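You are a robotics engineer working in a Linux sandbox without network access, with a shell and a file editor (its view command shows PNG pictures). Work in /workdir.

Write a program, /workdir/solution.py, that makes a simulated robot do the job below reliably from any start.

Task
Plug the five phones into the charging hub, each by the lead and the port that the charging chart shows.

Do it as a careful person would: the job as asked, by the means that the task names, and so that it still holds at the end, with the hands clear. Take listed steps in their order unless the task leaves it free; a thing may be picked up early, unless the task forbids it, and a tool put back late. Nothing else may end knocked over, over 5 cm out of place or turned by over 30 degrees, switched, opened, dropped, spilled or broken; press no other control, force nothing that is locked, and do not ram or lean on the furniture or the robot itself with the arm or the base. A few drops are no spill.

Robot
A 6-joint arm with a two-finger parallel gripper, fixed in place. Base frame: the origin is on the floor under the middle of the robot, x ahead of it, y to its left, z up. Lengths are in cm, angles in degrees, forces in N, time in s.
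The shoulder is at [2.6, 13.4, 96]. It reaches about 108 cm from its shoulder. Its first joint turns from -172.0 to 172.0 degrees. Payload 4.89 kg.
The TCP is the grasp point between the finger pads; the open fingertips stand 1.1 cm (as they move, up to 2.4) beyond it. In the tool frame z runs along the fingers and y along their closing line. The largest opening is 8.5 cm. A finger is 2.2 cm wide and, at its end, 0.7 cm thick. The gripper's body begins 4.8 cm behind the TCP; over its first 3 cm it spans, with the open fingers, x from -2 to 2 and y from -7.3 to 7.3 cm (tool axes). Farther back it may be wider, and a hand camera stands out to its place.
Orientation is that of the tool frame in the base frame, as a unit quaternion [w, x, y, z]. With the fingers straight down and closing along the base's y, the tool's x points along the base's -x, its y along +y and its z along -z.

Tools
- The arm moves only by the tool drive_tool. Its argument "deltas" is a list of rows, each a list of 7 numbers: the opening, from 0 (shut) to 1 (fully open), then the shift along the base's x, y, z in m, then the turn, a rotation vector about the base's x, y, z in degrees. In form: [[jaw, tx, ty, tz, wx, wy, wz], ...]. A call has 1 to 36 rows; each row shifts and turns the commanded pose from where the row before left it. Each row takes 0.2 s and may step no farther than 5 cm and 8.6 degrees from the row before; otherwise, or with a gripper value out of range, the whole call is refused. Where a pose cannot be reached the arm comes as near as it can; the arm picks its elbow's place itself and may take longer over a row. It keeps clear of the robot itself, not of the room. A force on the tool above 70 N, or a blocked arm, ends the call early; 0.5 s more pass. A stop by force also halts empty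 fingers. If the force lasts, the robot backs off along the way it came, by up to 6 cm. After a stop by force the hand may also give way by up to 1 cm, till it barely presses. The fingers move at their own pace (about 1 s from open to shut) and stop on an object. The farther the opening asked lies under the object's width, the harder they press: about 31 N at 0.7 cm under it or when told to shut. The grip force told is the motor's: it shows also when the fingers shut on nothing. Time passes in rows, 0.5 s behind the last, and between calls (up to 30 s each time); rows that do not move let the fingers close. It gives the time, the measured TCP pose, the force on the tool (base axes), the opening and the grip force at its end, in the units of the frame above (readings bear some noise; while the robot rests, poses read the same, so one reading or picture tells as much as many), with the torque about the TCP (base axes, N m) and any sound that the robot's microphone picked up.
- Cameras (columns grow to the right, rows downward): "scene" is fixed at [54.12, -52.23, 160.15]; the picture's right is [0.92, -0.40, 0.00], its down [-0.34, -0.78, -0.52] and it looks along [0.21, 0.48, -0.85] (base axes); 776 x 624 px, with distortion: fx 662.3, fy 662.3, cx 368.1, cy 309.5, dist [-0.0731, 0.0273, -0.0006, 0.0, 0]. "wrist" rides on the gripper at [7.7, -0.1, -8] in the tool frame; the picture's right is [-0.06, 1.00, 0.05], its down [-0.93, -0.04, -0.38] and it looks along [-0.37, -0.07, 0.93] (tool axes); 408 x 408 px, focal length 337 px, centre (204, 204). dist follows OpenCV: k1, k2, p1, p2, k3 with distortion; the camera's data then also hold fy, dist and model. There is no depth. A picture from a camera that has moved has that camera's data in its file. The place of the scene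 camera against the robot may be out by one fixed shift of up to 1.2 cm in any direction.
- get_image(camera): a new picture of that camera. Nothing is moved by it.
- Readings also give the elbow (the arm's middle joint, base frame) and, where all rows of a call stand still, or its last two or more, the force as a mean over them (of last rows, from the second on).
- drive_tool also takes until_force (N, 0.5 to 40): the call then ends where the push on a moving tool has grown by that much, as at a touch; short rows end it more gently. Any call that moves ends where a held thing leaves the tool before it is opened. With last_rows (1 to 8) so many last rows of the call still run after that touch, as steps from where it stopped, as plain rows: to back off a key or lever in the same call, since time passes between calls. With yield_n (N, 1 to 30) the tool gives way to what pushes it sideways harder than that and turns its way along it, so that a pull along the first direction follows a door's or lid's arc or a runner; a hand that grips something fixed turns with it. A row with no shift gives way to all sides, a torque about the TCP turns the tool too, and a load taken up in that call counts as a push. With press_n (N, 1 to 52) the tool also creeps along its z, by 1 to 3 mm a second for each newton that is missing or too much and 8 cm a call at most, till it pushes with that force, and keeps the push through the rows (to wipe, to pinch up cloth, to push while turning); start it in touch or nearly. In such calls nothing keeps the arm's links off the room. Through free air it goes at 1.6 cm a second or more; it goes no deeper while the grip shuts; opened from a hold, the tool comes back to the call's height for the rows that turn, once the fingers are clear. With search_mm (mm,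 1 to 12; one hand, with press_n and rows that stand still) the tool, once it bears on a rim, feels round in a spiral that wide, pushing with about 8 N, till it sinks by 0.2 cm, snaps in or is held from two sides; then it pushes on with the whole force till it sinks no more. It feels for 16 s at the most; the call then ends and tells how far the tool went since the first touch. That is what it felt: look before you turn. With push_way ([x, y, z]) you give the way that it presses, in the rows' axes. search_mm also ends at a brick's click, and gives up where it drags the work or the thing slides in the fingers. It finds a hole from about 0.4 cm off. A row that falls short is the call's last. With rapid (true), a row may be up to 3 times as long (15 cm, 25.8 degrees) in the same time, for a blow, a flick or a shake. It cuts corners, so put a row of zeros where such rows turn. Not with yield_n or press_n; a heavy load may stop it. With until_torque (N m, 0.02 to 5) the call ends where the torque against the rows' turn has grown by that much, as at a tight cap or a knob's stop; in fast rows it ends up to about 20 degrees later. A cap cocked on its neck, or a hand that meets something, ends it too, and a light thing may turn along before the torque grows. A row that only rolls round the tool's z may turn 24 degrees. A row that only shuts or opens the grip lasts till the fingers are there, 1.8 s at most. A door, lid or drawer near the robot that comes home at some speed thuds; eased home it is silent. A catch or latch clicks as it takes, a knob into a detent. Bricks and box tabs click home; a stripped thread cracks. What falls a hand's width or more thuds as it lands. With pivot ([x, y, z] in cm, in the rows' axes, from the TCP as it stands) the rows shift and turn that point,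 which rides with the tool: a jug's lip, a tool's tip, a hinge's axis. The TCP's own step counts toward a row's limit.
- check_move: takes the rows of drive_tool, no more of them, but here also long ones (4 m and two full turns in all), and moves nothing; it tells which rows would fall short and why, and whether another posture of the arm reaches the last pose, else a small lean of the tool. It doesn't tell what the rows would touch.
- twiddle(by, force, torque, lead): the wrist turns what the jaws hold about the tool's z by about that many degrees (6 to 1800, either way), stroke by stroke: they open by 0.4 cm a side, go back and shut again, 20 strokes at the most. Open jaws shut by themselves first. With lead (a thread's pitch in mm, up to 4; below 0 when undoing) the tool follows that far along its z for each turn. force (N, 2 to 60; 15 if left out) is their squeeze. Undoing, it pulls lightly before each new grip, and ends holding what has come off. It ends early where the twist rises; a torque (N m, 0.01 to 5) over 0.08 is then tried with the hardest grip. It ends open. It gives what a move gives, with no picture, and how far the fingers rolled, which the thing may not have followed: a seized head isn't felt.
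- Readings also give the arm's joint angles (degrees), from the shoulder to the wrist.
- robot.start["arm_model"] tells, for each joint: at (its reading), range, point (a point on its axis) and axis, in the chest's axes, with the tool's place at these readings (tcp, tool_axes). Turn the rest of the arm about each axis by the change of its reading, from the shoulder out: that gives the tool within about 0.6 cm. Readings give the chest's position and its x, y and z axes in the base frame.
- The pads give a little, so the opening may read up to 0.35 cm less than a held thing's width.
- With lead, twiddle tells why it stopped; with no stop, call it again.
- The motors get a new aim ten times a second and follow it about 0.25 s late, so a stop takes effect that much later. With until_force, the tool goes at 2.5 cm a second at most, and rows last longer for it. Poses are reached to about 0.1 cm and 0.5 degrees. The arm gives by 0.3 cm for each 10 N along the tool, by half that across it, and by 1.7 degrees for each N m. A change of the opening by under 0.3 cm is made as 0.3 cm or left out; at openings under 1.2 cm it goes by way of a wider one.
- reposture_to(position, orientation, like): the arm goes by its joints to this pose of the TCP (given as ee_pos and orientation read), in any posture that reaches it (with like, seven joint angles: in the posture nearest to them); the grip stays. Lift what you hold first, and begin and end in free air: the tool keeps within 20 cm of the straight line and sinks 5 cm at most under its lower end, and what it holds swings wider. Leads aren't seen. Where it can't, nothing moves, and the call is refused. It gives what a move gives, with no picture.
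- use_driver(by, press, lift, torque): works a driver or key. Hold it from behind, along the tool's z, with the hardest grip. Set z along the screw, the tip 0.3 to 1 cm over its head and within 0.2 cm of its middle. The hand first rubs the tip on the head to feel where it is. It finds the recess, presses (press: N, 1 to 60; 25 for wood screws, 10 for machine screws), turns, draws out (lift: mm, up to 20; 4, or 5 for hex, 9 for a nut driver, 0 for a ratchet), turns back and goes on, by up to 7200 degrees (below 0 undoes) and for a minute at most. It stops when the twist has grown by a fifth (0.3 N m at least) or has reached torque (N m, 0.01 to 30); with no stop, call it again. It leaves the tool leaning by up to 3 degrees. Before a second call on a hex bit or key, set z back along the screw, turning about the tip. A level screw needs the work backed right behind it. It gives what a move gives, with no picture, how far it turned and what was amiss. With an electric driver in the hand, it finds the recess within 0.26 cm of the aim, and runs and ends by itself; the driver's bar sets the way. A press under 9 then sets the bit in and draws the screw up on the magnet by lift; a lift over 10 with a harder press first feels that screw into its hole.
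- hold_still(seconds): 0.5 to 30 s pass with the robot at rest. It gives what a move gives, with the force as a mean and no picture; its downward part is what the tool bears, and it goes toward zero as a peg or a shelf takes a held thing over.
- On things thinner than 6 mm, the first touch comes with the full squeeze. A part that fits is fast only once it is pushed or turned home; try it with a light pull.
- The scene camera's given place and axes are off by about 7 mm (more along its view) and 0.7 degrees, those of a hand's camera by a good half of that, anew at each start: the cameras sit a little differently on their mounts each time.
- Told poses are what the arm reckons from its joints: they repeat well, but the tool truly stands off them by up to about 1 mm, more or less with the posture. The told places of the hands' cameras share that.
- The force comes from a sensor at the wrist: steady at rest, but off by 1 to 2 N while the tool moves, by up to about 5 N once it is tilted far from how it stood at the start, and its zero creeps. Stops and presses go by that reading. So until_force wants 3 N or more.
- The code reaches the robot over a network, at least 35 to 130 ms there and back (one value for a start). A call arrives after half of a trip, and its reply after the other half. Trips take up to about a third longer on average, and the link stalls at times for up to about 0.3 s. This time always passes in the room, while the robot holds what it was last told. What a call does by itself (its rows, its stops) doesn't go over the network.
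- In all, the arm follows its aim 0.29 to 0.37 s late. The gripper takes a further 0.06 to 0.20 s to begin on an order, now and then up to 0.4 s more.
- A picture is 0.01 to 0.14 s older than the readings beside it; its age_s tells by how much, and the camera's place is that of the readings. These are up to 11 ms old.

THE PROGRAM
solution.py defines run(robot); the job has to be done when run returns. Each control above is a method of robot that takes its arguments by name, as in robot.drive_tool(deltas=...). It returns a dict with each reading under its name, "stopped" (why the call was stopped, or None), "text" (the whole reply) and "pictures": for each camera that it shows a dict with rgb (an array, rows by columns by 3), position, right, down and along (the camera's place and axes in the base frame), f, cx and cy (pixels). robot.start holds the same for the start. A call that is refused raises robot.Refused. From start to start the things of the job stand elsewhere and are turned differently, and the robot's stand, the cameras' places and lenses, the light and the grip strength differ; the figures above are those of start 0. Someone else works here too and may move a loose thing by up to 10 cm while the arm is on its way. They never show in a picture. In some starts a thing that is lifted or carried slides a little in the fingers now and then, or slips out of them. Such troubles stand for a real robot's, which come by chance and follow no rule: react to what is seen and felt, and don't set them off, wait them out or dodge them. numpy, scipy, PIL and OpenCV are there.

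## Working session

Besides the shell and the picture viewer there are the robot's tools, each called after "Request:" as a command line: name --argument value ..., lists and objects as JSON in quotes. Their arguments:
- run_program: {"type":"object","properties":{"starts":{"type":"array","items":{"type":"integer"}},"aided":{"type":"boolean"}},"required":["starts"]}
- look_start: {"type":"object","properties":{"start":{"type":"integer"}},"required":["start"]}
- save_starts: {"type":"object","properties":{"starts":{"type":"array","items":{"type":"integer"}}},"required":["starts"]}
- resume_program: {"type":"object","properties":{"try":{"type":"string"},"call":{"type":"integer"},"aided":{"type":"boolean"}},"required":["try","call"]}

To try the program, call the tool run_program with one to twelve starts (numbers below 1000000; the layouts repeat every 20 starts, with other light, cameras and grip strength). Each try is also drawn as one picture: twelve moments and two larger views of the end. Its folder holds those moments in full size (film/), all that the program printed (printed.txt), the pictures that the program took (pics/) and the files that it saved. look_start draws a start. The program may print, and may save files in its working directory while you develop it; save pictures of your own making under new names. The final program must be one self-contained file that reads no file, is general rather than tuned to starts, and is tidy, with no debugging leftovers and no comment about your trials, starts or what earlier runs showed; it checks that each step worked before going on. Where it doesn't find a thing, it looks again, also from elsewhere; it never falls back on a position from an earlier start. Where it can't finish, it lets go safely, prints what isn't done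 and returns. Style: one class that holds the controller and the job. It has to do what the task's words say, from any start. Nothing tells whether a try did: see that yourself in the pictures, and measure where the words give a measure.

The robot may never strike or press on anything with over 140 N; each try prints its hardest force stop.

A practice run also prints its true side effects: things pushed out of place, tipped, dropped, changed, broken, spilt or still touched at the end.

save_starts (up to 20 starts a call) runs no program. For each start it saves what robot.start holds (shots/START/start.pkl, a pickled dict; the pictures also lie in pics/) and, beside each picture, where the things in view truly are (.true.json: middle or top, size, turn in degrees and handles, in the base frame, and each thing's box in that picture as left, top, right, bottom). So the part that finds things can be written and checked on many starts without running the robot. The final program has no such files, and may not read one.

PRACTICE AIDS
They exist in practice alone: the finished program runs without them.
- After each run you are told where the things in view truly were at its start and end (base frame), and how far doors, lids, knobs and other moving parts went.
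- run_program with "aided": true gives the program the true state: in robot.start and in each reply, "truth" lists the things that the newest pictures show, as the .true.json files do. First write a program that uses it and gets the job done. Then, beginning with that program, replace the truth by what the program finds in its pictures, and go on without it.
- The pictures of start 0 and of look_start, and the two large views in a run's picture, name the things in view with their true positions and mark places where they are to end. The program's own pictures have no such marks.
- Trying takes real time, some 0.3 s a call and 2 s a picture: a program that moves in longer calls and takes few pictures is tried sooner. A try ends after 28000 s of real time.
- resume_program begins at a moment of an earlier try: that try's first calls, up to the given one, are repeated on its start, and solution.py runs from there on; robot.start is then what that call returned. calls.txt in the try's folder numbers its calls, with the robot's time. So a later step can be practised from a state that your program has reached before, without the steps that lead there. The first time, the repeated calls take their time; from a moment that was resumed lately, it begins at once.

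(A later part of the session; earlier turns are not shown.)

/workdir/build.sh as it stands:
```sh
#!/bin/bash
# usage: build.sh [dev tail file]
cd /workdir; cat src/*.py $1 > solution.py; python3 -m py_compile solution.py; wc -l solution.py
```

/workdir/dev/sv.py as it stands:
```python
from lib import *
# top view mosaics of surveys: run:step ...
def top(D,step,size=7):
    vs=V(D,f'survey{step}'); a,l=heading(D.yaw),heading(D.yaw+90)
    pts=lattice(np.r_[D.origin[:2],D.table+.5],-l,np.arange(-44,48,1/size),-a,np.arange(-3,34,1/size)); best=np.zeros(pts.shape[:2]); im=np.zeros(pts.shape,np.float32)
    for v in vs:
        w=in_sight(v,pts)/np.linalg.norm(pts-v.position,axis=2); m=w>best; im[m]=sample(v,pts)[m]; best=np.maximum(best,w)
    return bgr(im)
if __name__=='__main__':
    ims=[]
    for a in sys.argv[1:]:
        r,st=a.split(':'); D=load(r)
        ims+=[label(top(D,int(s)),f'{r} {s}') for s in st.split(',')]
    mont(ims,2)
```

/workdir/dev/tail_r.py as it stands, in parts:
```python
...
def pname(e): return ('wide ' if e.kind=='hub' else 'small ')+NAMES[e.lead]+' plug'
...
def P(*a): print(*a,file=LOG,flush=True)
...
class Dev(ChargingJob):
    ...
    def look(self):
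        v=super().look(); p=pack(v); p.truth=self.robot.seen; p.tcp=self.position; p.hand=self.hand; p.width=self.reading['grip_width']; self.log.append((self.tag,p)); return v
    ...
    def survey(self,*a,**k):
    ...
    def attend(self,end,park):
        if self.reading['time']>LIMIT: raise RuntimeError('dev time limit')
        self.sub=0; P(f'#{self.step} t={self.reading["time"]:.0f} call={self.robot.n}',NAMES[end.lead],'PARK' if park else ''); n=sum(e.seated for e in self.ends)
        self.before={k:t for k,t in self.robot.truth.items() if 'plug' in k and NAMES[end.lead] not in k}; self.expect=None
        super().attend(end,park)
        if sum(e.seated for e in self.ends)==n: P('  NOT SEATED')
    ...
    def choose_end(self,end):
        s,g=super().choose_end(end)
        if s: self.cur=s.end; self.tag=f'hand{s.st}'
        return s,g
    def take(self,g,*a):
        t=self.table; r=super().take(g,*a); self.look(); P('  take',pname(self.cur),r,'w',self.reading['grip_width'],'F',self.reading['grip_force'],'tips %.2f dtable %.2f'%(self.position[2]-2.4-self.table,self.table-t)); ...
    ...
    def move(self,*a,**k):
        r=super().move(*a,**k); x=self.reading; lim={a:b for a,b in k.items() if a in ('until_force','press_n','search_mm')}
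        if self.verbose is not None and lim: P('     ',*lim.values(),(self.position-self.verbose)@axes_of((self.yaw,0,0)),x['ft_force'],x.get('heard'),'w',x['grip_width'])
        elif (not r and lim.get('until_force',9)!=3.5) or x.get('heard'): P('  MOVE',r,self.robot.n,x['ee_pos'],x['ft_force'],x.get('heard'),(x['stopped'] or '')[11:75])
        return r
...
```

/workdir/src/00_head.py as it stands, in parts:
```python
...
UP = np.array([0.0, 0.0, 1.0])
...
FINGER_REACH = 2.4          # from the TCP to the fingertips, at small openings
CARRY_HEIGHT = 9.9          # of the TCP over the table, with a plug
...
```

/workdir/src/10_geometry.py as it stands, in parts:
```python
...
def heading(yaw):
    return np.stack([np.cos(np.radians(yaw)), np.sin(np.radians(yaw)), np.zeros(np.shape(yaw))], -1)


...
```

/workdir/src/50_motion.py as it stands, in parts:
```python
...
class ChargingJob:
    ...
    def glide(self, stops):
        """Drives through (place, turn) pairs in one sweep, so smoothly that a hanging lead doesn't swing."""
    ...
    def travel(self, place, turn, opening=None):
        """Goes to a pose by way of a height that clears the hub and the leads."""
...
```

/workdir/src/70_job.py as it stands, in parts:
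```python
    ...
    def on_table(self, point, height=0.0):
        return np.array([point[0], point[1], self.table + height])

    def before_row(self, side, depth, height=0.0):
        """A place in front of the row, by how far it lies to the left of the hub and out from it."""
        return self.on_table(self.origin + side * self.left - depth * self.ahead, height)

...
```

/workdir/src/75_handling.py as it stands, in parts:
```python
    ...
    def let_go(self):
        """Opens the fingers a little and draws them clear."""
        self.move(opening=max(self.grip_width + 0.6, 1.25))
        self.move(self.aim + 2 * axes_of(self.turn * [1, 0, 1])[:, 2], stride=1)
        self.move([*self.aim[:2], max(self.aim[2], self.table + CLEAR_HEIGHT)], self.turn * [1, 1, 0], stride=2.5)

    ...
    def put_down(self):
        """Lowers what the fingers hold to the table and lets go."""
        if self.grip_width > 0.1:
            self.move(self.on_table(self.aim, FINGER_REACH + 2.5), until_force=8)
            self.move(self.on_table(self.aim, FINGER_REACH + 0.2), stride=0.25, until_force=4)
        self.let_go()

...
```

Request:
run_program --starts '[7003,7017,7012,7002,7004,7007,7008,7014,7018,7019,7010,7023]' --aided true

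```text
start 7003: the program ran to its end; ended at 1669 s after 1276 calls; force stops 0; side effects: none; picture: runs/040_start7003/film.png
truly, at the start (base frame, cm): red lead middle [47.6, 1.3, 72.5]; wide red plug middle [60.3, 6.0, 72.8], turned -101.0 degrees; small red plug middle [59.7, -0.5, 72.7], turned -80.0 degrees; green lead middle [52.1, 19.8, 72.7]; wide green plug middle [66.7, 18.4, 72.8], turned -124.0 degrees; small green plug middle [60.6, 11.6, 72.7], turned -108.0 degrees; grey lead middle [56.5, -17.6, 72.7]; wide grey plug middle [69.4, -20.4, 72.8], turned -111.0 degrees; small grey plug middle [66.5, -25.9, 72.7], turned -117.0 degrees; black lead middle [57.8, -14.4, 72.7]; wide black plug middle [69.0, -7.0, 72.8], turned -69.0 degrees; small black plug middle [70.7, -13.4, 72.7], turned -72.0 degrees; orange lead middle [52.8, 24.0, 72.6]; wide orange plug middle [62.3, 32.2, 72.8], turned -24.0 degrees; small orange plug middle [63.0, 25.4, 72.7], turned -113.0 degrees
truly, at the end (base frame, cm): red lead middle [59.0, 1.0, 74.4]; wide red plug middle [69.8, 12.6, 76.5], turned -85.0 degrees; small red plug middle [71.2, -8.3, 76.7], turned -86.0 degrees; green lead middle [57.7, 17.9, 75.8]; wide green plug middle [70.0, 9.1, 76.5], turned -86.0 degrees; small green plug middle [68.4, 28.5, 76.8], turned 95.0 degrees; grey lead middle [62.2, -11.6, 74.8]; wide grey plug middle [70.3, 5.6, 76.5], turned -85.0 degrees; small grey plug middle [72.8, -26.3, 76.8], turned -87.0 degrees; black lead middle [59.6, 11.5, 75.7]; wide black plug middle [70.5, 2.1, 76.6], turned -86.0 degrees; small black plug middle [69.1, 19.5, 76.8], turned -85.0 degrees; orange lead middle [59.3, -9.5, 74.5]; wide orange plug middle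 [70.9, -1.4, 76.5], turned -85.0 degrees; small orange plug middle [72.1, -17.3, 76.8], turned -86.0 degrees; yellow phone middle [78.3, 20.3, 76.8], turned -85.0 degrees
seated 10 steps 19

start 7017: the program ran to its end; ended at 1115 s after 936 calls; force stops 0; side effects: none; picture: runs/040_start7017/film.png
truly, at the start (base frame, cm): red lead middle [66.9, -1.0, 73.9]; wide red plug middle [78.0, 1.9, 74.2], turned -121.0 degrees; small red plug middle [79.9, -4.3, 74.1], turned -69.0 degrees; green lead middle [72.5, 6.5, 74.1]; wide green plug middle [78.2, 15.4, 74.2], turned -74.0 degrees; small green plug middle [86.9, 12.0, 74.1], turned -66.0 degrees; grey lead middle [60.6, -21.9, 73.9]; wide grey plug middle [66.4, -10.4, 74.2], turned -2.0 degrees; small grey plug middle [70.2, -16.7, 74.3], turned -86.0 degrees; black lead middle [72.2, -15.5, 74.0]; wide black plug middle [82.1, -6.7, 74.2], turned -63.0 degrees; small black plug middle [85.0, -12.6, 74.1], turned -63.0 degrees; orange lead middle [70.3, 32.3, 73.9]; wide orange plug middle [80.7, 25.3, 74.2], turned -148.0 degrees; small orange plug middle [75.8, 20.4, 74.1], turned -171.0 degrees
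truly, at the end (base frame, cm): red lead middle [77.7, 2.8, 75.5]; wide red plug middle [88.9, 14.1, 77.9], turned -86.0 degrees; small red plug middle [89.5, -6.6, 78.3], turned -90.0 degrees; green lead middle [78.1, 19.3, 75.4]; wide green plug middle [89.1, 10.6, 77.9], turned -87.0 degrees; small green plug middle [88.0, 30.2, 78.3], turned -88.0 degrees; grey lead middle [81.0, -9.6, 75.5]; wide grey plug middle [89.3, 7.1, 77.9], turned -87.0 degrees; small grey plug middle [90.3, -25.0, 78.3], turned -89.0 degrees; black lead middle [78.2, 12.2, 75.5]; wide black plug middle [89.4, 3.6, 77.9], turned -87.0 degrees; small black plug middle [88.4, 21.0, 78.3], turned -88.0 degrees; orange lead middle [77.8, -9.2, 75.3]; wide orange plug middle [89.5, 0.1, 77.9], turned -87.0 degrees; small orange plug middle [89.9, -15.8, 78.3], turned -89.0 degrees; purple phone middle [99.0, -6.3, 78.3], turned -87.0 degrees
seated 10 steps 12

start 7012: the program ran to its end; ended at 1057 s after 853 calls; force stops 0; side effects: none; picture: runs/040_start7012/film.png
truly, at the start (base frame, cm): red lead middle [62.2, 11.8, 73.3]; wide red plug middle [74.7, 9.2, 73.3], turned -153.0 degrees; small red plug middle [72.0, 7.5, 73.3], turned -89.0 degrees; green lead middle [61.4, 19.9, 73.2]; wide green plug middle [75.3, 26.7, 73.3], turned -77.0 degrees; small green plug middle [71.7, 18.5, 73.3], turned -75.0 degrees; grey lead middle [74.1, -16.4, 73.1]; wide grey plug middle [85.6, -20.4, 73.3], turned -149.0 degrees; small grey plug middle [84.4, -24.0, 73.3], turned -105.0 degrees; black lead middle [73.8, -5.4, 73.1]; wide black plug middle [84.6, -7.3, 73.3], turned -145.0 degrees; small black plug middle [85.9, -12.2, 73.3], turned -110.0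 degrees; orange lead middle [65.8, 34.2, 73.1]; wide orange plug middle [76.5, 36.5, 73.3], turned -102.0 degrees; small orange plug middle [79.8, 34.2, 73.3], turned -73.0 degrees; white phone middle [95.9, -9.1, 77.1], turned -83.0 degrees
truly, at the end (base frame, cm): red lead middle [75.9, 9.9, 75.4]; wide red plug middle [83.2, 19.6, 77.0], turned -83.0 degrees; small red plug middle [86.4, -1.7, 77.1], turned -83.0 degrees; green lead middle [72.8, 25.7, 75.9]; wide green plug middle [83.7, 16.2, 77.1], turned -83.0 degrees; small green plug middle [82.0, 35.3, 77.1], turned 98.0 degrees; grey lead middle [76.8, -4.1, 75.2]; wide grey plug middle [84.1, 12.7, 77.1], turned -83.0 degrees; small grey plug middle [88.4, -18.4, 77.1], turned -83.0 degrees; black lead middle [74.0, 15.5, 74.4]; wide black plug middle [84.5, 9.2, 77.1], turned -83.0 degrees; small black plug middle [83.0, 27.0, 77.1], turned -84.0 degrees; orange lead middle [74.3, -3.4, 74.5]; wide orange plug middle [84.9, 5.7, 77.1], turned -83.0 degrees; small orange plug middle [87.4, -10.1, 77.0], turned -83.0 degrees; yellow phone middle [91.5, 28.0, 77.1], turned -83.0 degrees
seated 10 steps 12

start 7002: the program ran to its end; ended at 1117 s after 862 calls; force stops 0; side effects: none; picture: runs/040_start7002/film.png
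truly, at the start (base frame, cm): red lead middle [64.9, -14.4, 73.4]; wide red plug middle [77.8, -11.6, 73.6], turned -92.0 degrees; small red plug middle [77.5, -18.2, 73.6], turned -92.0 degrees; green lead middle [58.2, -12.2, 73.5]; wide green plug middle [65.5, -0.7, 73.6], turned -68.0 degrees; small green plug middle [65.8, -5.1, 73.6], turned -6.0 degrees; grey lead middle [61.5, -32.4, 73.4]; wide grey plug middle [74.9, -26.1, 73.6], turned -86.0 degrees; small grey plug middle [73.3, -37.1, 73.6], turned -78.0 degrees; black lead middle [55.8, -23.0, 73.4]; wide black plug middle [67.5, -16.7, 73.6], turned -82.0 degrees; small black plug middle [67.7, -20.8, 73.6], turned -52.0 degrees; orange lead middle [66.9, 14.8, 73.4]; wide orange plug middle [80.7, 8.9, 73.6], turned -115.0 degrees; small orange plug middle [70.9, 3.3, 73.6], turned -144.0 degrees
truly, at the end (base frame, cm): red lead middle [70.6, -14.4, 74.6]; wide red plug middle [82.0, -4.2, 77.3], turned -88.0 degrees; small red plug middle [82.1, -25.0, 77.6], turned -90.0 degrees; green lead middle [72.9, -1.1, 74.9]; wide green plug middle [82.0, -7.7, 77.3], turned -89.0 degrees; small green plug middle [81.6, 11.9, 77.7], turned -89.0 degrees; grey lead middle [72.9, -27.0, 75.1]; wide grey plug middle [82.1, -11.2, 77.4], turned -89.0 degrees; small grey plug middle [82.3, -43.3, 77.7], turned -89.0 degrees; black lead middle [71.6, -6.5, 75.4]; wide black plug middle [82.1, -14.7, 77.3], turned -90.0 degrees; small black plug middle [81.7, 2.8, 77.7], turned -89.0 degrees; orange lead middle [70.2, -25.6, 75.0]; wide orange plug middle [82.2, -18.2, 77.4], turned -89.0 degrees; small orange plug middle [82.2, -34.2, 77.7], turned -89.0 degrees; purple phone middle [91.4, -24.9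, 77.7], turned -89.0 degrees
seated 10 steps 12

start 7004: the program ran to its end; ended at 1374 s after 1106 calls; force stops 0; side effects: none; picture: runs/040_start7004/film.png
truly, at the start (base frame, cm): red lead middle [71.8, 12.8, 73.4]; wide red plug middle [80.7, 12.8, 73.7], turned -128.0 degrees; small red plug middle [86.3, 11.3, 73.6], turned -85.0 degrees; green lead middle [70.1, 29.5, 73.6]; wide green plug middle [82.8, 28.3, 73.7], turned -109.0 degrees; small green plug middle [80.5, 22.1, 73.6], turned -109.0 degrees; grey lead middle [73.1, -30.0, 73.4]; wide grey plug middle [77.6, -23.8, 73.7], turned -92.0 degrees; small grey plug middle [83.5, -19.9, 73.6], turned -25.0 degrees; black lead middle [70.3, -8.9, 73.4]; wide black plug middle [83.5, -2.0, 73.7], turned -38.0 degrees; small black plug middle [80.4, -15.1, 73.6], turned -86.0 degrees; orange lead middle [61.3, 25.8, 73.4]; wide orange plug middle [73.3, 31.4, 73.7], turned -79.0 degrees; small orange plug middle [74.3, 24.9, 73.6], turned -79.0 degrees
truly, at the end (base frame, cm): red lead middle [77.6, 7.0, 74.6]; wide red plug middle [87.6, 18.6, 77.4], turned -84.0 degrees; small red plug middle [90.2, -2.5, 77.5], turned -85.0 degrees; green lead middle [75.5, 25.4, 76.0]; wide green plug middle [88.0, 15.1, 77.4], turned -84.0 degrees; small green plug middle [86.1, 34.4, 77.6], turned 96.0 degrees; grey lead middle [81.0, -4.7, 75.1]; wide grey plug middle [88.4, 11.6, 77.4], turned -83.0 degrees; small grey plug middle [92.1, -19.9, 77.6], turned -84.0 degrees; black lead middle [77.7, 18.2, 75.3]; wide black plug middle [88.8, 8.1, 77.4], turned -83.0 degrees; small black plug middle [87.0, 25.7, 77.7], turned -84.0 degrees; orange lead middle [78.1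, -3.9, 75.1]; wide orange plug middle [89.1, 4.6, 77.4], turned -83.0 degrees; small orange plug middle [91.1, -11.2, 77.6], turned -84.0 degrees; yellow phone middle [96.0, 26.7, 77.6], turned -84.0 degrees
seated 10 steps 14

start 7007: the program ran to its end; ended at 1095 s after 879 calls; force stops 0; side effects: none; picture: runs/040_start7007/film.png
truly, at the start (base frame, cm): red lead middle [60.9, -2.8, 73.1]; wide red plug middle [75.6, -0.4, 73.3], turned -92.0 degrees; small red plug middle [70.5, -3.1, 73.3], turned -63.0 degrees; green lead middle [55.3, 10.8, 73.3]; wide green plug middle [69.8, 12.9, 73.3], turned -85.0 degrees; small green plug middle [64.5, 2.4, 73.3], turned -115.0 degrees; grey lead middle [62.4, -30.2, 73.1]; wide grey plug middle [74.9, -25.2, 73.3], turned -84.0 degrees; small grey plug middle [75.1, -32.5, 73.3], turned -76.0 degrees; black lead middle [54.5, -19.2, 73.2]; wide black plug middle [66.0, -16.1, 73.3], turned -43.0 degrees; small black plug middle [64.6, -13.0, 73.3], turned -34.0 degrees; orange lead middle [61.8, 19.1, 73.4]; wide orange plug middle [68.0, 22.7, 73.3], turned -134.0 degrees; small orange plug middle [73.9, 26.0, 73.4], turned -90.0 degrees
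truly, at the end (base frame, cm): red lead middle [66.7, -4.5, 74.4]; wide red plug middle [79.1, 5.1, 77.1], turned -96.0 degrees; small red plug middle [77.1, -16.2, 77.1], turned -96.0 degrees; green lead middle [70.4, 12.6, 74.6]; wide green plug middle [78.7, 1.6, 77.1], turned 83.0 degrees; small green plug middle [81.2, 20.8, 77.2], turned 84.0 degrees; grey lead middle [67.3, -16.5, 74.7]; wide grey plug middle [78.3, -1.9, 77.1], turned -96.0 degrees; small grey plug middle [75.2, -33.3, 77.2], turned -97.0 degrees; black lead middle [68.9, 6.6, 76.4]; wide black plug middle [77.9, -5.3, 77.1], turned -96.0 degrees; small black plug middle [80.2, 12.2, 77.2], turned 84.0 degrees; orange lead middle [65.1, -17.6, 74.7]; wide orange plug middle [77.5, -8.8, 77.1], turned -96.0 degrees; small orange plug middle [76.1, -24.8, 77.2], turned -97.0 degrees; yellow phone middle [89.0, 11.2, 77.2], turned -96.0 degrees
seated 10 steps 13

start 7008: the program ran to its end; ended at 1241 s after 981 calls; force stops 0; side effects: none; picture: runs/040_start7008/film.png
truly, at the start (base frame, cm): red lead middle [53.6, -8.4, 73.8]; wide red plug middle [67.0, -6.0, 73.9], turned -56.0 degrees; small red plug middle [64.8, -10.3, 73.8], turned -82.0 degrees; green lead middle [52.1, -3.0, 73.7]; wide green plug middle [58.8, 5.8, 73.9], turned -34.0 degrees; small green plug middle [66.1, -1.0, 73.8], turned -106.0 degrees; grey lead middle [49.1, -35.0, 73.7]; wide grey plug middle [64.0, -35.9, 73.9], turned -124.0 degrees; small grey plug middle [57.1, -40.1, 73.8], turned -66.0 degrees; black lead middle [51.8, -21.7, 73.7]; wide black plug middle [61.6, -20.0, 73.9], turned -116.0 degrees; small black plug middle [66.1, -21.2, 73.8], turned -80.0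 degrees; orange lead middle [50.2, 18.0, 73.7]; wide orange plug middle [62.3, 17.7, 73.9], turned -48.0 degrees; small orange plug middle [60.7, 12.5, 73.8], turned -109.0 degrees; yellow phone middle [82.7, 8.0, 77.9], turned -92.0 degrees
truly, at the end (base frame, cm): red lead middle [61.7, -8.0, 75.1]; wide red plug middle [73.4, 1.2, 77.6], turned -91.0 degrees; small red plug middle [72.8, -19.8, 77.8], turned -93.0 degrees; green lead middle [62.2, 6.6, 75.2]; wide green plug middle [73.3, -2.2, 77.6], turned 87.0 degrees; small green plug middle [73.9, 17.2, 77.9], turned 89.0 degrees; grey lead middle [63.1, -21.4, 76.0]; wide grey plug middle [73.2, -5.8, 77.7], turned -91.0 degrees; small grey plug middle [72.3, -37.6, 77.9], turned -92.0 degrees; black lead middle [64.4, -1.3, 75.0]; wide black plug middle [73.1, -9.3, 77.6], turned -91.0 degrees; small black plug middle [73.6, 8.4, 77.9], turned -93.0 degrees; orange lead middle [60.9, -19.2, 75.1]; wide orange plug middle [73.0, -12.8, 77.6], turned -91.0 degrees; small orange plug middle [72.5, -28.8, 77.9], turned -92.0 degrees; purple phone middle [81.9, -20.1, 77.9], turned -92.0 degrees
seated 10 steps 13

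start 7014: the program ran to its end; ended at 1292 s after 972 calls; force stops 0; side effects: none; picture: runs/040_start7014/film.png
truly, at the start (base frame, cm): red lead middle [54.1, -6.6, 72.9]; wide red plug middle [66.7, -10.4, 73.0], turned -140.0 degrees; small red plug middle [60.2, -19.1, 73.0], turned -110.0 degrees; green lead middle [61.7, 1.5, 72.8]; wide green plug middle [75.7, -0.3, 73.0], turned -126.0 degrees; small green plug middle [70.0, 0.5, 73.0], turned -48.0 degrees; grey lead middle [45.3, -28.5, 72.7]; wide grey plug middle [55.8, -23.7, 73.0], turned -129.0 degrees; small grey plug middle [58.9, -35.0, 73.0], turned -99.0 degrees; black lead middle [60.6, -34.2, 72.8]; wide black plug middle [71.6, -26.9, 73.0], turned -71.0 degrees; small black plug middle [73.7, -33.2, 73.0], turned -71.0 degrees; orange lead middle [50.2, 2.6, 72.9]; wide orange plug middle [62.4, 11.1, 73.0], turned -50.0 degrees; small orange plug middle [61.9, 1.9, 73.0], turned -76.0 degrees
truly, at the end (base frame, cm): red lead middle [64.8, -14.1, 74.2]; wide red plug middle [76.9, -4.9, 76.7], turned -92.0 degrees; small red plug middle [75.7, -25.7, 77.1], turned -93.0 degrees; green lead middle [66.3, 2.5, 75.8]; wide green plug middle [76.7, -8.4, 76.8], turned -93.0 degrees; small green plug middle [77.3, 11.1, 77.1], turned 88.0 degrees; grey lead middle [66.4, -27.6, 74.7]; wide grey plug middle [76.6, -11.9, 76.8], turned -92.0 degrees; small grey plug middle [74.8, -44.1, 77.1], turned -93.0 degrees; black lead middle [65.8, -6.7, 75.8]; wide black plug middle [76.4, -15.4, 76.8], turned -92.0 degrees; small black plug middle [76.9, 2.0, 77.1], turned 87.0 degrees; orange lead middle [63.6, -25.9, 74.6]; wide orange plug middle [76.2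, -18.9, 76.8], turned -92.0 degrees; small orange plug middle [75.2, -34.9, 77.1], turned -93.0 degrees; yellow phone middle [86.3, 1.6, 77.1], turned -93.0 degrees
seated 10 steps 13

start 7018: the program ran to its end; ended at 1187 s after 999 calls; force stops 0; side effects: none; picture: runs/040_start7018/film.png
truly, at the start (base frame, cm): red lead middle [68.7, -15.0, 73.0]; wide red plug middle [80.5, -8.8, 73.2], turned -80.0 degrees; small red plug middle [81.5, -15.8, 73.2], turned -74.0 degrees; green lead middle [67.4, 10.7, 73.0]; wide green plug middle [77.9, 7.4, 73.2], turned -90.0 degrees; small green plug middle [78.7, 4.7, 73.1], turned -105.0 degrees; grey lead middle [70.0, -34.7, 73.0]; wide grey plug middle [83.8, -34.2, 73.2], turned -75.0 degrees; small grey plug middle [79.8, -42.3, 73.1], turned -104.0 degrees; black lead middle [67.7, -19.7, 73.0]; wide black plug middle [81.1, -20.3, 73.2], turned -104.0 degrees; small black plug middle [78.7, -26.5, 73.1], turned -109.0 degrees; orange lead middle [60.4, 15.1, 73.0]; wide orange plug middle [74.4, 19.1, 73.2], turned -107.0 degrees; small orange plug middle [70.3, 4.6, 73.1], turned -95.0 degrees
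truly, at the end (base frame, cm): red lead middle [75.9, -10.7, 75.5]; wide red plug middle [86.1, 1.3, 77.0], turned 90.0 degrees; small red plug middle [86.6, -20.2, 77.0], turned -90.0 degrees; green lead middle [76.8, 5.3, 74.4]; wide green plug middle [86.1, -2.2, 77.0], turned -90.0 degrees; small green plug middle [86.6, 17.1, 76.9], turned -90.0 degrees; grey lead middle [76.6, -20.9, 76.0]; wide grey plug middle [86.0, -5.7, 77.0], turned -89.0 degrees; small grey plug middle [86.6, -37.2, 77.0], turned -90.0 degrees; black lead middle [75.4, -1.1, 76.1]; wide black plug middle [86.1, -9.2, 76.9], turned -90.0 degrees; small black plug middle [86.6, 8.6, 77.0], turned 90.0 degrees; orange lead middle [74.1, -20.1, 75.6]; wide orange plug middle [86.0, -12.7, 76.9], turned -89.0 degrees; small orange plug middle [86.6, -28.7, 77.0], turned -90.0 degrees; yellow phone middle [95.3, 8.6, 77.0], turned -90.0 degrees
seated 10 steps 15

start 7019: the program ran to its end; ended at 928 s after 796 calls; force stops 0; side effects: none; picture: runs/040_start7019/film.png
truly, at the start (base frame, cm): red lead middle [57.2, 5.7, 73.5]; wide red plug middle [68.1, 15.7, 73.7], turned -72.0 degrees; small red plug middle [70.3, 2.4, 73.7], turned -71.0 degrees; green lead middle [53.8, 23.4, 73.5]; wide green plug middle [66.9, 21.6, 73.7], turned -125.0 degrees; small green plug middle [63.5, 18.5, 73.7], turned -73.0 degrees; grey lead middle [60.8, -15.8, 73.5]; wide grey plug middle [72.5, -11.5, 73.7], turned -97.0 degrees; small grey plug middle [73.7, -18.5, 73.7], turned -62.0 degrees; black lead middle [62.0, -4.4, 73.5]; wide black plug middle [76.6, 1.3, 73.7], turned -69.0 degrees; small black plug middle [71.9, -9.9, 73.7], turned -91.0 degrees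; orange lead middle [50.9, 39.0, 73.5]; wide orange plug middle [63.5, 41.4, 73.7], turned -72.0 degrees; small orange plug middle [60.9, 30.6, 73.7], turned -153.0 degrees; white phone middle [87.6, -10.1, 77.6], turned -86.0 degrees
truly, at the end (base frame, cm): red lead middle [65.8, 7.5, 75.0]; wide red plug middle [76.4, 19.2, 77.5], turned -86.0 degrees; small red plug middle [78.1, -2.0, 77.5], turned -87.0 degrees; green lead middle [65.3, 25.2, 75.0]; wide green plug middle [76.7, 15.7, 77.5], turned -86.0 degrees; small green plug middle [75.6, 35.0, 77.6], turned -87.0 degrees; grey lead middle [68.7, -3.9, 75.2]; wide grey plug middle [76.9, 12.2, 77.5], turned -86.0 degrees; small grey plug middle [79.4, -19.4, 77.6], turned -86.0 degrees; black lead middle [65.8, 17.9, 75.0]; wide black plug middle [77.1, 8.7, 77.5], turned -85.0 degrees; small black plug middle [76.2, 26.3, 77.5], turned -86.0 degrees; orange lead middle [66.0, -3.2, 75.1]; wide orange plug middle [77.4, 5.2, 77.5], turned -86.0 degrees; small orange plug middle [78.8, -10.7, 77.5], turned -86.0 degrees; yellow phone middle [85.1, 26.9, 77.6], turned -86.0 degrees
seated 10 steps 11

start 7010: the program ran to its end; ended at 957 s after 745 calls; force stops 0; side effects: none; picture: runs/040_start7010/film.png
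truly, at the start (base frame, cm): red lead middle [60.7, -15.0, 74.2]; wide red plug middle [73.0, -17.1, 74.4], turned -81.0 degrees; small red plug middle [71.4, -21.6, 74.3], turned -94.0 degrees; green lead middle [60.7, 10.4, 74.1]; wide green plug middle [68.4, 23.1, 74.4], turned -77.0 degrees; small green plug middle [68.7, 12.1, 74.3], turned -106.0 degrees; grey lead middle [55.8, -34.7, 74.1]; wide grey plug middle [66.1, -28.2, 74.4], turned -67.0 degrees; small grey plug middle [69.4, -33.4, 74.3], turned -77.0 degrees; black lead middle [51.7, -18.6, 74.1]; wide black plug middle [59.7, -14.2, 74.4], turned -100.0 degrees; small black plug middle [67.9, -22.7, 74.3], turned -94.0 degrees; orange lead middle [43.1, 17.2, 74.0]; wide orange plug middle [57.4, 21.6, 74.4], turned -77.0 degrees; small orange plug middle [50.3, 8.8, 74.3], turned -172.0 degrees; pink phone middle [81.4, 20.5, 78.1], turned -90.0 degrees
truly, at the end (base frame, cm): red lead middle [61.9, -3.9, 75.5]; wide red plug middle [72.4, 4.7, 78.1], turned -89.0 degrees; small red plug middle [73.0, -16.9, 78.1], turned -90.0 degrees; green lead middle [61.3, 11.1, 75.8]; wide green plug middle [72.4, 1.2, 78.1], turned -90.0 degrees; small green plug middle [72.8, 20.4, 78.0], turned 90.0 degrees; grey lead middle [63.2, -18.0, 75.8]; wide grey plug middle [72.4, -2.3, 78.1], turned -89.0 degrees; small grey plug middle [73.1, -33.7, 78.1], turned -90.0 degrees; black lead middle [62.9, 5.5, 77.2]; wide black plug middle [72.4, -5.8, 78.1], turned -90.0 degrees; small black plug middle [72.9, 12.0, 78.1], turned 90.0 degrees; orange lead middle [60.8, -18.3, 75.6]; wide orange plug middle [72.4, -9.3, 78.1], turned -89.0 degrees; small orange plug middle [73.1, -25.3, 78.1], turned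 -90.0 degrees; yellow phone middle [81.5, 12.1, 78.1], turned -90.0 degrees
seated 10 steps 10

start 7023: the program ran to its end; ended at 1472 s after 1179 calls; force stops 0; side effects: none; picture: runs/040_start7023/film.png
truly, at the start (base frame, cm): red lead middle [47.6, 1.3, 72.5]; wide red plug middle [60.3, 6.0, 72.8], turned -101.0 degrees; small red plug middle [59.7, -0.5, 72.7], turned -80.0 degrees; green lead middle [52.1, 19.8, 72.7]; wide green plug middle [66.7, 18.4, 72.8], turned -124.0 degrees; small green plug middle [60.6, 11.6, 72.7], turned -108.0 degrees; grey lead middle [56.5, -17.6, 72.7]; wide grey plug middle [69.4, -20.4, 72.8], turned -111.0 degrees; small grey plug middle [66.4, -25.9, 72.7], turned -117.0 degrees; black lead middle [57.8, -14.4, 72.7]; wide black plug middle [69.0, -7.0, 72.8], turned -69.0 degrees; small black plug middle [70.7, -13.4, 72.7], turned -72.0 degrees; orange lead middle [52.9, 23.9, 72.6]; wide orange plug middle [62.4, 32.1, 72.8], turned -24.0 degrees; small orange plug middle [63.0, 25.4, 72.7], turned -113.0 degrees; yellow phone middle [78.3, 20.2, 76.8], turned -85.0 degrees
truly, at the end (base frame, cm): red lead middle [59.2, 1.3, 73.8]; wide red plug middle [69.8, 12.6, 76.5], turned -85.0 degrees; small red plug middle [71.3, -8.3, 76.8], turned -86.0 degrees; green lead middle [58.0, 19.2, 75.8]; wide green plug middle [70.0, 9.1, 76.5], turned -86.0 degrees; small green plug middle [68.4, 28.5, 76.8], turned 95.0 degrees; grey lead middle [62.2, -11.0, 74.2]; wide grey plug middle [70.3, 5.6, 76.5], turned -85.0 degrees; small grey plug middle [72.8, -26.4, 76.8], turned -86.0 degrees; black lead middle [54.5, 13.5, 73.9]; wide black plug middle [70.6, 2.1, 76.5],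 turned -87.0 degrees; small black plug middle [46.6, 29.8, 73.0], turned -18.0 degrees; orange lead middle [59.4, -9.7, 74.2]; wide orange plug middle [70.9, -1.4, 76.5], turned -84.0 degrees; small orange plug middle [72.0, -17.3, 76.8], turned -85.0 degrees; purple phone middle [80.6, -7.6, 76.8], turned -85.0 degrees
seated 9 steps 17
```

```bash
cd /workdir && cat > dev/odd.sh <<'E'
for r in "$@"; do echo == $r; grep -E '^#|!!|NOT|moved|LOOSE|SWEEP|SHALLOW|MOVE|SURVEY\?.*None|Trace|Error' runs/$r/log.txt | grep -v 'SEAT roll 0 tilt -\?[0-9] ' | grep -v 'port moved \[0. 0. 0.\]' | sed 's/array//g; s/np.float..//g; s/  */ /g; s/(([^|]*|//' | cut -c1-170 | awk '/^#/{if(h&&n==0) printf "%s; ", h; h=$1" "$4" "$5; H=$0; n=0; next} {if(n==0) print "\n"H; n++; print}'; echo; done
E
sh dev/odd.sh 040_start7023 040_start7003; sed -n '/^#12/,$p' runs/040_start7023/log.txt | cut -c1-200
```

```text
== 040_start7023
#1 red ; #2 red ; 
#3 t=248 call=218 grey 
 moved wide black plug 23.9 90
 moved small black plug 24.4 90

#4 t=352 call=290 black PARK
 NOT SEATED
 moved small grey plug 8.9 90
#5 grey ; #6 orange ; #7 orange ; #8 green ; #9 green ; #10 black ; 
#11 t=956 call=745 black 
 !!SEAT roll -36 tilt 0 raised 0.04 None
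 !!TOPPLE -36
 NOT SEATED

#12 t=1020 call=800 black 
 !!TOPPLE 90
 NOT SEATED

#13 t=1092 call=856 black 
 !!TOPPLE -90
 NOT SEATED

#14 t=1162 call=911 black 
 !!TOPPLE 90
 NOT SEATED

#15 t=1228 call=965 black 
 !!TOPPLE -90
 NOT SEATED

#16 t=1299 call=1021 black 
 !!TOPPLE 90
 MOVE False 1059 [45.8, 25.55, 75.89] [1.6, 1.5, 2.3] None row 12: the force on the tool changed by as much as was asked; t
 NOT SEATED

#17 t=1367 call=1077 black 
 !!TOPPLE -90
 NOT SEATED

== 040_start7003
#1 red ; #2 red ; 
#3 t=243 call=211 grey 
 moved wide black plug 29.6 90
 moved small black plug 32.8 92

#4 t=350 call=285 black PARK
 NOT SEATED
 moved small grey plug 48.6 105

#5 t=448 call=351 grey 
 fit z 1.59 [89. 16. 9.] sup 0.78 sw -0.21  shift -0.20 skew 0 pitch 10 open 2.05 cost 5.1 SHALLOW SWEEP
 MOVE False 383 [48.76, -27.09, 75.92] [-0.1, -0.4, 2.2] None row 9: the force on the tool changed by as much as was asked; th
 !!TOPPLE -90
 NOT SEATED
 moved small green plug 4.2 90
 moved wide black plug 34.6 79
 moved small black plug 17.4 90

#6 t=528 call=408 black PARK
 NOT SEATED
 moved small grey plug 33.3 79

#7 t=629 call=474 grey 
 moved wide black plug 27.4 67
 moved small black plug 35.0 90

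#8 t=698 call=536 green PARK
 NOT SEATED
 moved wide black plug 12.2 61

#9 t=794 call=602 black 
 fit z 0.56 [-56. -3. 17.] sup 0.45 sw 0.02  shift -0.20 skew 0 pitch 0 open 2.05 cost 1.6 SWEEP
 MOVE False 627 [62.04, -23.25, 75.5] [0.0, 0.8, 0.0] None row 3: the force on the tool changed by as much as was asked; th
 NOT SEATED

#10 t=835 call=646 black 
 fit z 1.11 [ 51. -26. -2.] sup 0.66 sw -0.07  shift -0.51 skew 0 pitch 0 open 2.50 cost 1.7 SWEEP
 MOVE False 669 [61.62, 11.0, 75.59] [0.7, 0.6, 1.0] None row 5: the force on the tool changed by as much as was asked; th
 !!BACK 3.5
 MOVE False 699 [57.82, 1.22, 75.53] [0.4, 0.6, 0.1] None row 10: the force on the tool changed by as much as was asked; t
 NOT SEATED
#11 orange ; #12 orange ; 
#13 t=1105 call=844 green 
 moved wide black plug 3.8 95
#14 green ; 
#15 t=1269 call=971 black 
 151 small black plug side 21.0 depth 29.1 yaw 105 !!TWIN
 NOT SEATED

#16 t=1372 call=1038 black 
 NOT SEATED

#17 t=1469 call=1105 black 
 fit z 0.56 [ 32. -10. 1.] sup 0.72 sw -0.01  shift -0.12 skew 0 pitch 0 open 2.05 cost 2.0 SWEEP

#18 t=1586 call=1193 black 
 fit z 0.31 [46. -3. 9.] sup 0.75 sw 0.07  shift -0.55 skew 0 pitch 0 open 1.70 cost 2.3 SWEEP
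 !! held -85.0 [ 0.41 -0.04 -2. ] 82 to home [-1.68 0.04 0.13]

#12 t=1020 call=800 black 
  121 small black plug side 26.5 depth 23.1 yaw 68  
  fit z 0.70 [73.  2. -5.] sup 0.86 sw -0.01 (array([ 0.04,  0.21, -0.08]), 0, 90) | shift -0.20 skew 0 pitch 0 open 2.05 cost 0.0 
  take small black plug True w 0.8 F 31.0 tips 0.11 dtable 0.01
  !!TOPPLE 90
  NOT SEATED
#13 t=1092 call=856 black 
  131 small black plug side 28.2 depth 25.4 yaw 98  
  fit z 0.59 [ 97.  -0. -14.] sup 0.75 sw -0.08 (array([-0.05,  0.39, -0.08]), 89, 90) | shift -0.20 skew 0 pitch 0 open 2.05 cost 0.0 
  take small black plug True w 0.8 F 30.4 tips 0.10 dtable 0.00
  !!TOPPLE -90
  NOT SEATED
#14 t=1162 call=911 black 
  141 small black plug side 22.4 depth 23.8 yaw 60  
  fit z 0.83 [62.  0.  0.] sup 0.63 sw -0.13 (array([0.04, 0.36, 0.16]), 90, 90) | shift -0.20 skew 0 pitch 0 open 2.05 cost 0.0 
  take small black plug True w 0.8 F 31.1 tips 0.10 dtable 0.00
  !!TOPPLE 90
  NOT SEATED
#15 t=1228 call=965 black 
  151 small black plug side 26.9 depth 25.3 yaw 82  
  fit z 0.65 [ 88.   0. -11.] sup 0.74 sw -0.05 (array([ 0.06,  0.28, -0.02]), 0, 90) | shift -0.20 skew 0 pitch 0 open 2.05 cost 0.0 
  take small black plug True w 0.8 F 30.5 tips 0.10 dtable 0.02
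  !!TOPPLE -90
  NOT SEATED
#16 t=1299 call=1021 black 
  161 small black plug side 29.1 depth 19.4 yaw 68  
  fit z 0.62 [71.  5. -4.] sup 0.65 sw -0.11 (array([ 0.09,  0.36, -0.03]), 91, 90) | shift -0.20 skew 0 pitch 0 open 2.05 cost 0.0 
  take small black plug True w 0.8 F 30.5 tips 0.11 dtable -0.01
  !!TOPPLE 90
  MOVE False 1059 [45.8, 25.55, 75.89] [1.6, 1.5, 2.3] None row 12: the force on the tool changed by as much as was asked; t
  NOT SEATED
#17 t=1367 call=1077 black 
  171 small black plug side 23.1 depth 25.5 yaw 68  
  fit z 0.80 [72.  1. -8.] sup 0.67 sw -0.10 (array([-0.02,  0.31,  0.14]), 90, 90) | shift -0.20 skew 0 pitch 0 open 2.05 cost 0.0 
  take small black plug True w 0.8 F 30.5 tips 0.11 dtable 0.00
  !!TOPPLE -90
  NOT SEATED
```

```bash
cd /workdir && python3 dev/sv.py 040_start7023:4,5,10,11,12,13,14,15 040_start7003:4,5,6,7,8,10,15,17
```

```text
(no output)
```

View /workdir/my/m.png

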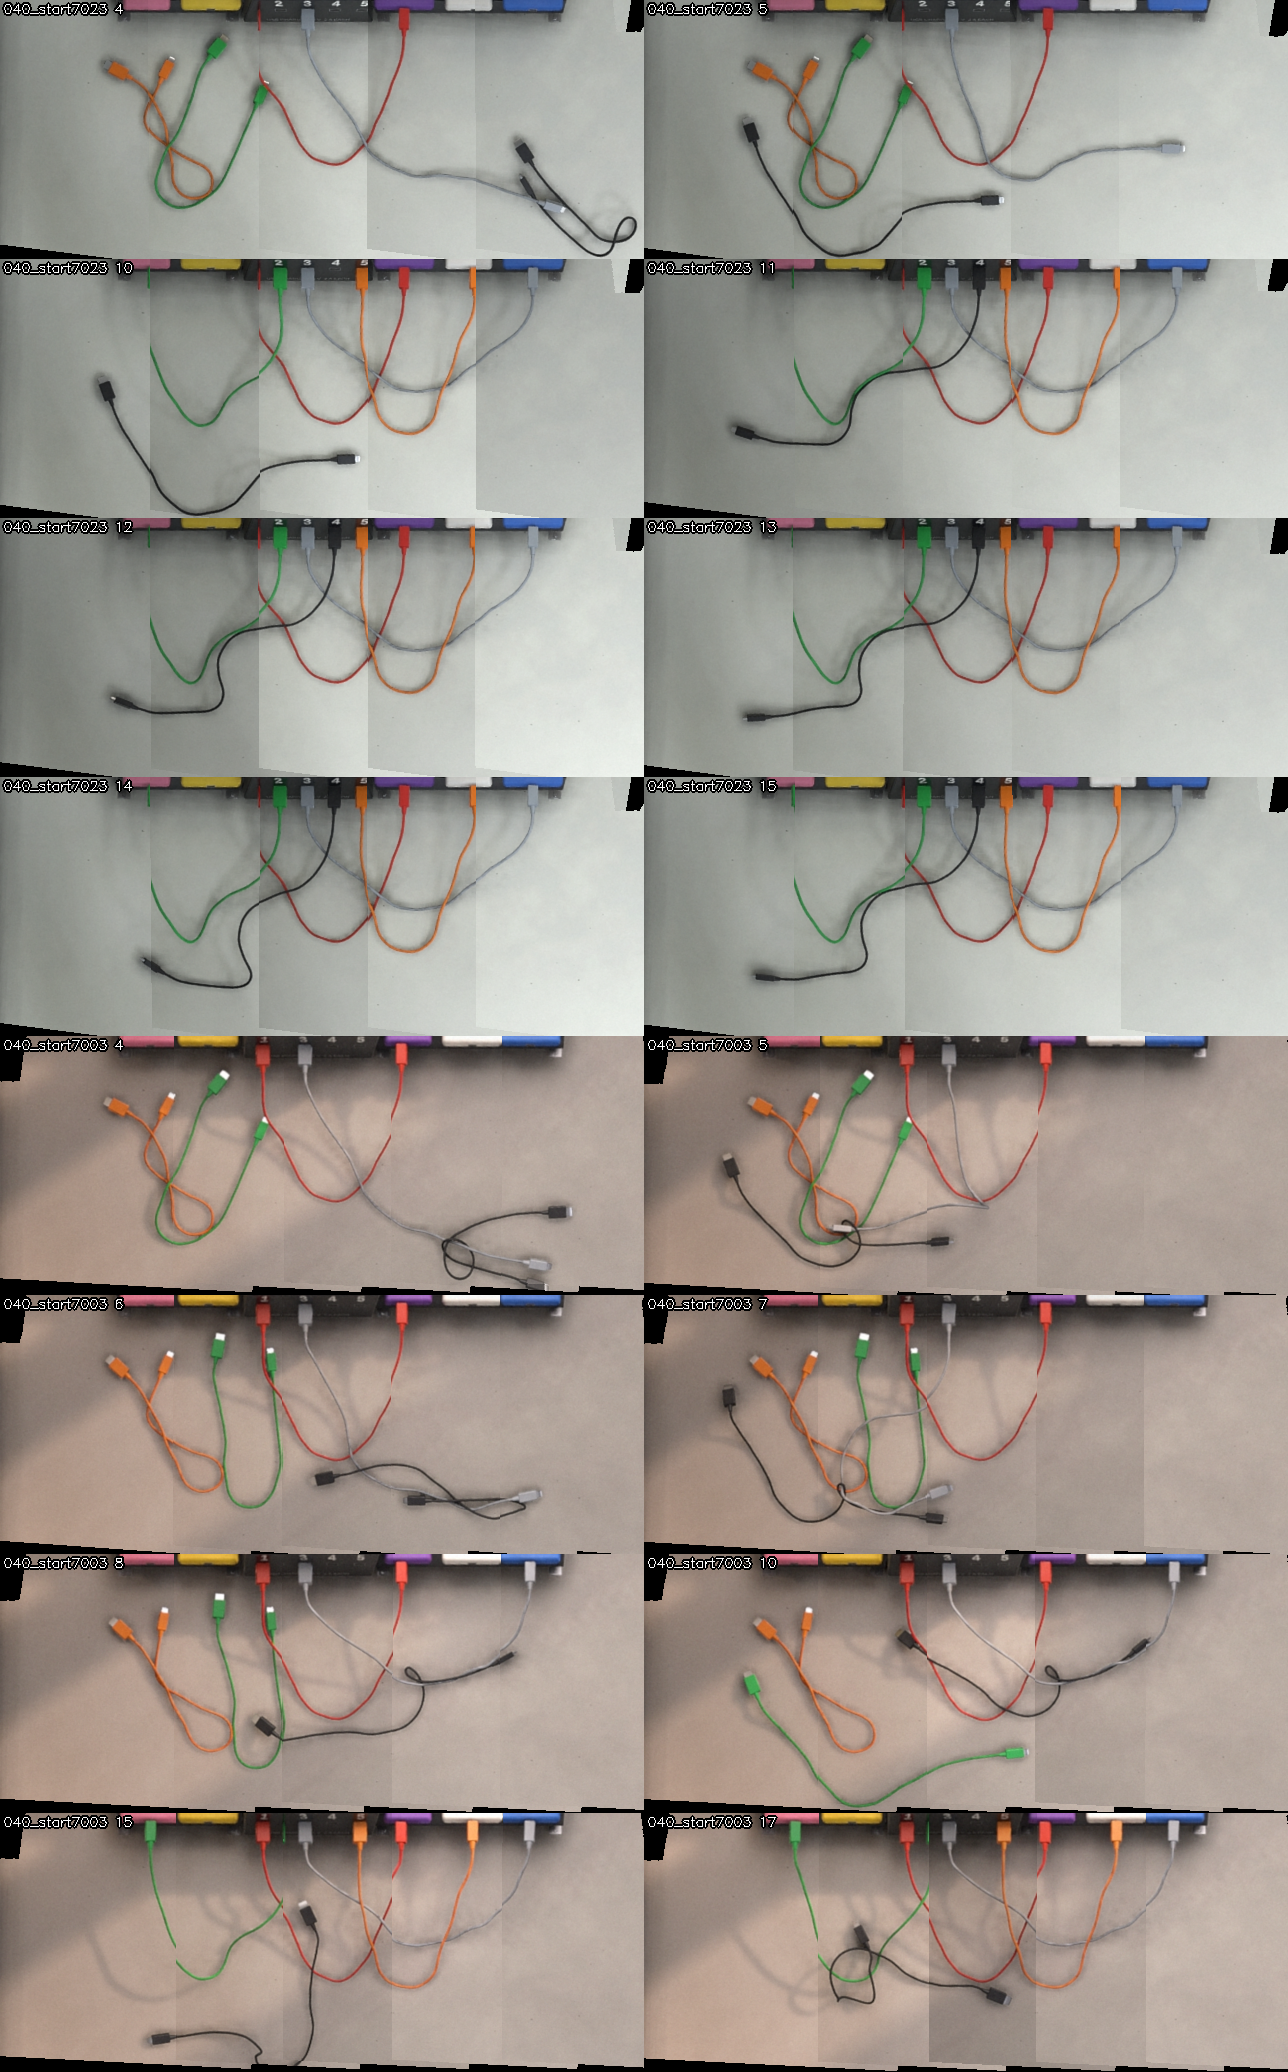

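```bash
cd /workdir && sed -n '/^#10/,/^#12/p' runs/040_start7023/log.txt | cut -c1-200; grep -H -B3 -A5 'TOPPLE' runs/0{15,23,26,38}_*/log.txt runs/040_start70[01]*/log.txt | grep -E 'TOPPLE|take' | cut -c6-130
cat > dev/b3.py <<'E'
def state(j,e,tag):
    j.look(); t=j.robot.seen.get(pname(e)); P('   ',tag,t and ('h %.1f'%np.ptp(t['foot_top_z']),'foot %.1f'%(t['foot_top_z'][0]-j.table),t['tilt'],t['yaw'],((t['centre']-j.position)@j.hand).round(1)))
def body(j):
    e=j.ends[7]
    for k,(side,depth,yaw,top) in enumerate(((26,24,85,1),(26,24,85,-1),(17,12,0,0),(8,14,-30,0),(12,27,140,0),(-20,22,-80,0))):
        j.survey(); j.sub=0; s,g=j.choose_end(e); j.take(g,s.skim)
        j.move(j.on_table(j.aim,CARRY_HEIGHT),stride=1.5); j.glide([(j.before_row(side,depth,CARRY_HEIGHT),(j.yaw+yaw,0,0))]); j.put_down(); state(j,e,'down')
        if top:
            way,over=top*heading(j.turn[0]+90),j.on_table(j.aim,FINGER_REACH+1.0)
            j.travel(over-2.7*way+3*UP,j.turn,0); j.move(over-2.7*way,stride=.3,until_force=4)
            for d in (-1,-.5,0,.4,.8): j.move(over+d*way,stride=.2,until_force=4); state(j,e,d)
            j.let_go(); state(j,e,'after')
    j.survey(); j.attend(e,False); j.survey()
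E
python3 dev/mkresume.py dev/b3.py 040_start7023:12 && ./build.sh dev/tail_r.py
```

```text
#10 t=856 call=674 black 
  101 wide black plug side 28.8 depth 15.9 yaw 22  
  fit z 0.54 [25. -8.  0.] sup 0.89 sw -0.02 (array([ 0.05,  0.11, -0.03]), 0, 83) | shift -0.26 skew 0 pitch 0 open 2.50 cost 0.0 
  take wide black plug True w 1.68 F 31.0 tips 0.11 dtable -0.02
  !!SEAT roll 0 tilt -5 raised 0.00 [ 4.65  4.93 -0.17]
  draw 68 [0.1 0.4 0.3 0.2 0.2 0.4 0.3 0.3 0.8 0.8 0.6 0.5] False
    held -86.0 [ 0.21 -0.06 -1.84] 89 to home [-1.77 -0.07  0.1 ]
      7 [-0.62  0.04  0.05] [1.4, -0.5, -0.9] None w 1.68
      22 [0.01 0.01 0.03] [-0.6, -0.2, -1.1] snap w 1.68
    after -85.0 [ 0.22 -0.01 -1.87] 88 to home [-0.05 -0.01  0.1 ]
  laid cost 0.1 bend -110 side 31 depth 22 off [1.4 0.3 0.7] yaw 1 90 h 1.4
#11 t=956 call=745 black 
  111 small black plug side 29.7 depth 21.6 yaw 75  
  fit z 0.53 [76.  3. -9.] sup 0.84 sw 0.03 (array([ 0.01,  0.16, -0.16]), 0, 90) | shift -0.20 skew 0 pitch 0 open 2.05 cost 0.0 
  take small black plug True w 1.52 F 31.2 tips 0.12 dtable 0.01
  !!SEAT roll -36 tilt 0 raised 0.04 None
  !!TOPPLE -36
  NOT SEATED
#12 t=1020 call=800 black 
023_start4012/log.txt-  take small green plug True w 0.73 F 33.8 tips 0.10 dtable 0.02
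023_start4012/log.txt:  !!TOPPLE 90
023_start4012/log.txt-  take small green plug True w 1.36 F 34.3 tips 0.09 dtable 0.01
023_start4012/log.txt:  !!TOPPLE -48
023_start4012/log.txt-  take small green plug True w 1.4 F 34.0 tips 0.12 dtable -0.02
023_start4012/log.txt:  !!TOPPLE -28
023_start4012/log.txt:  !!TOPPLE -28
023_start4012/log.txt:  !!TOPPLE -24
026_start4014/log.txt-  take wide green plug True w 0.88 F 42.9 tips 0.13 dtable -0.06
026_start4014/log.txt:  !!TOPPLE 90
026_start4014/log.txt-  take wide green plug True w 1.68 F 42.8 tips 0.11 dtable 0.02
040_start7003/log.txt-  take small grey plug True w 0.84 F 35.8 tips 0.65 dtable 0.00
040_start7003/log.txt:  !!TOPPLE -90
040_start7023 call 800
1625 solution.py
```

Request:
resume_program --try "040_start7023" --call 800 --aided true

```text
start 7023: the program ran to its end; ended at 1474 s after 417 calls; force stops 0; side effects: none; picture: runs/041_start7023/film.png
truly, at the start (base frame, cm): red lead middle [47.6, 1.3, 72.5]; wide red plug middle [60.3, 6.0, 72.8], turned -101.0 degrees; small red plug middle [59.7, -0.5, 72.7], turned -80.0 degrees; green lead middle [52.1, 19.8, 72.7]; wide green plug middle [66.7, 18.4, 72.8], turned -124.0 degrees; small green plug middle [60.6, 11.6, 72.7], turned -108.0 degrees; grey lead middle [56.5, -17.6, 72.7]; wide grey plug middle [69.4, -20.4, 72.8], turned -111.0 degrees; small grey plug middle [66.4, -25.9, 72.7], turned -117.0 degrees; black lead middle [57.8, -14.4, 72.7]; wide black plug middle [69.0, -7.0, 72.8], turned -69.0 degrees; small black plug middle [70.7, -13.4, 72.7], turned -72.0 degrees; orange lead middle [52.9, 23.9, 72.6]; wide orange plug middle [62.4, 32.1, 72.8], turned -24.0 degrees; small orange plug middle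 [63.0, 25.4, 72.7], turned -113.0 degrees; yellow phone middle [78.3, 20.2, 76.8], turned -85.0 degrees
truly, at the end (base frame, cm): red lead middle [59.2, 1.3, 73.8]; wide red plug middle [69.8, 12.6, 76.5], turned -85.0 degrees; small red plug middle [71.3, -8.3, 76.8], turned -86.0 degrees; green lead middle [63.2, 19.6, 75.7]; wide green plug middle [70.0, 9.1, 76.5], turned -86.0 degrees; small green plug middle [68.4, 28.5, 76.8], turned 95.0 degrees; grey lead middle [62.2, -11.0, 74.2]; wide grey plug middle [70.3, 5.6, 76.5], turned -85.0 degrees; small grey plug middle [72.8, -26.4, 76.8], turned -86.0 degrees; black lead middle [59.1, 11.8, 75.8]; wide black plug middle [70.6, 2.1, 76.5], turned -86.0 degrees; small black plug middle [69.1, 19.6, 76.7], turned 95.0 degrees; orange lead middle [59.4, -9.7, 74.2]; wide orange plug middle [70.9, -1.4, 76.5], turned -84.0 degrees; small orange plug middle [72.0, -17.3, 76.8], turned -85.0 degrees; blue phone middle [82.0, -25.6, 76.8], turned -85.0 degrees
```

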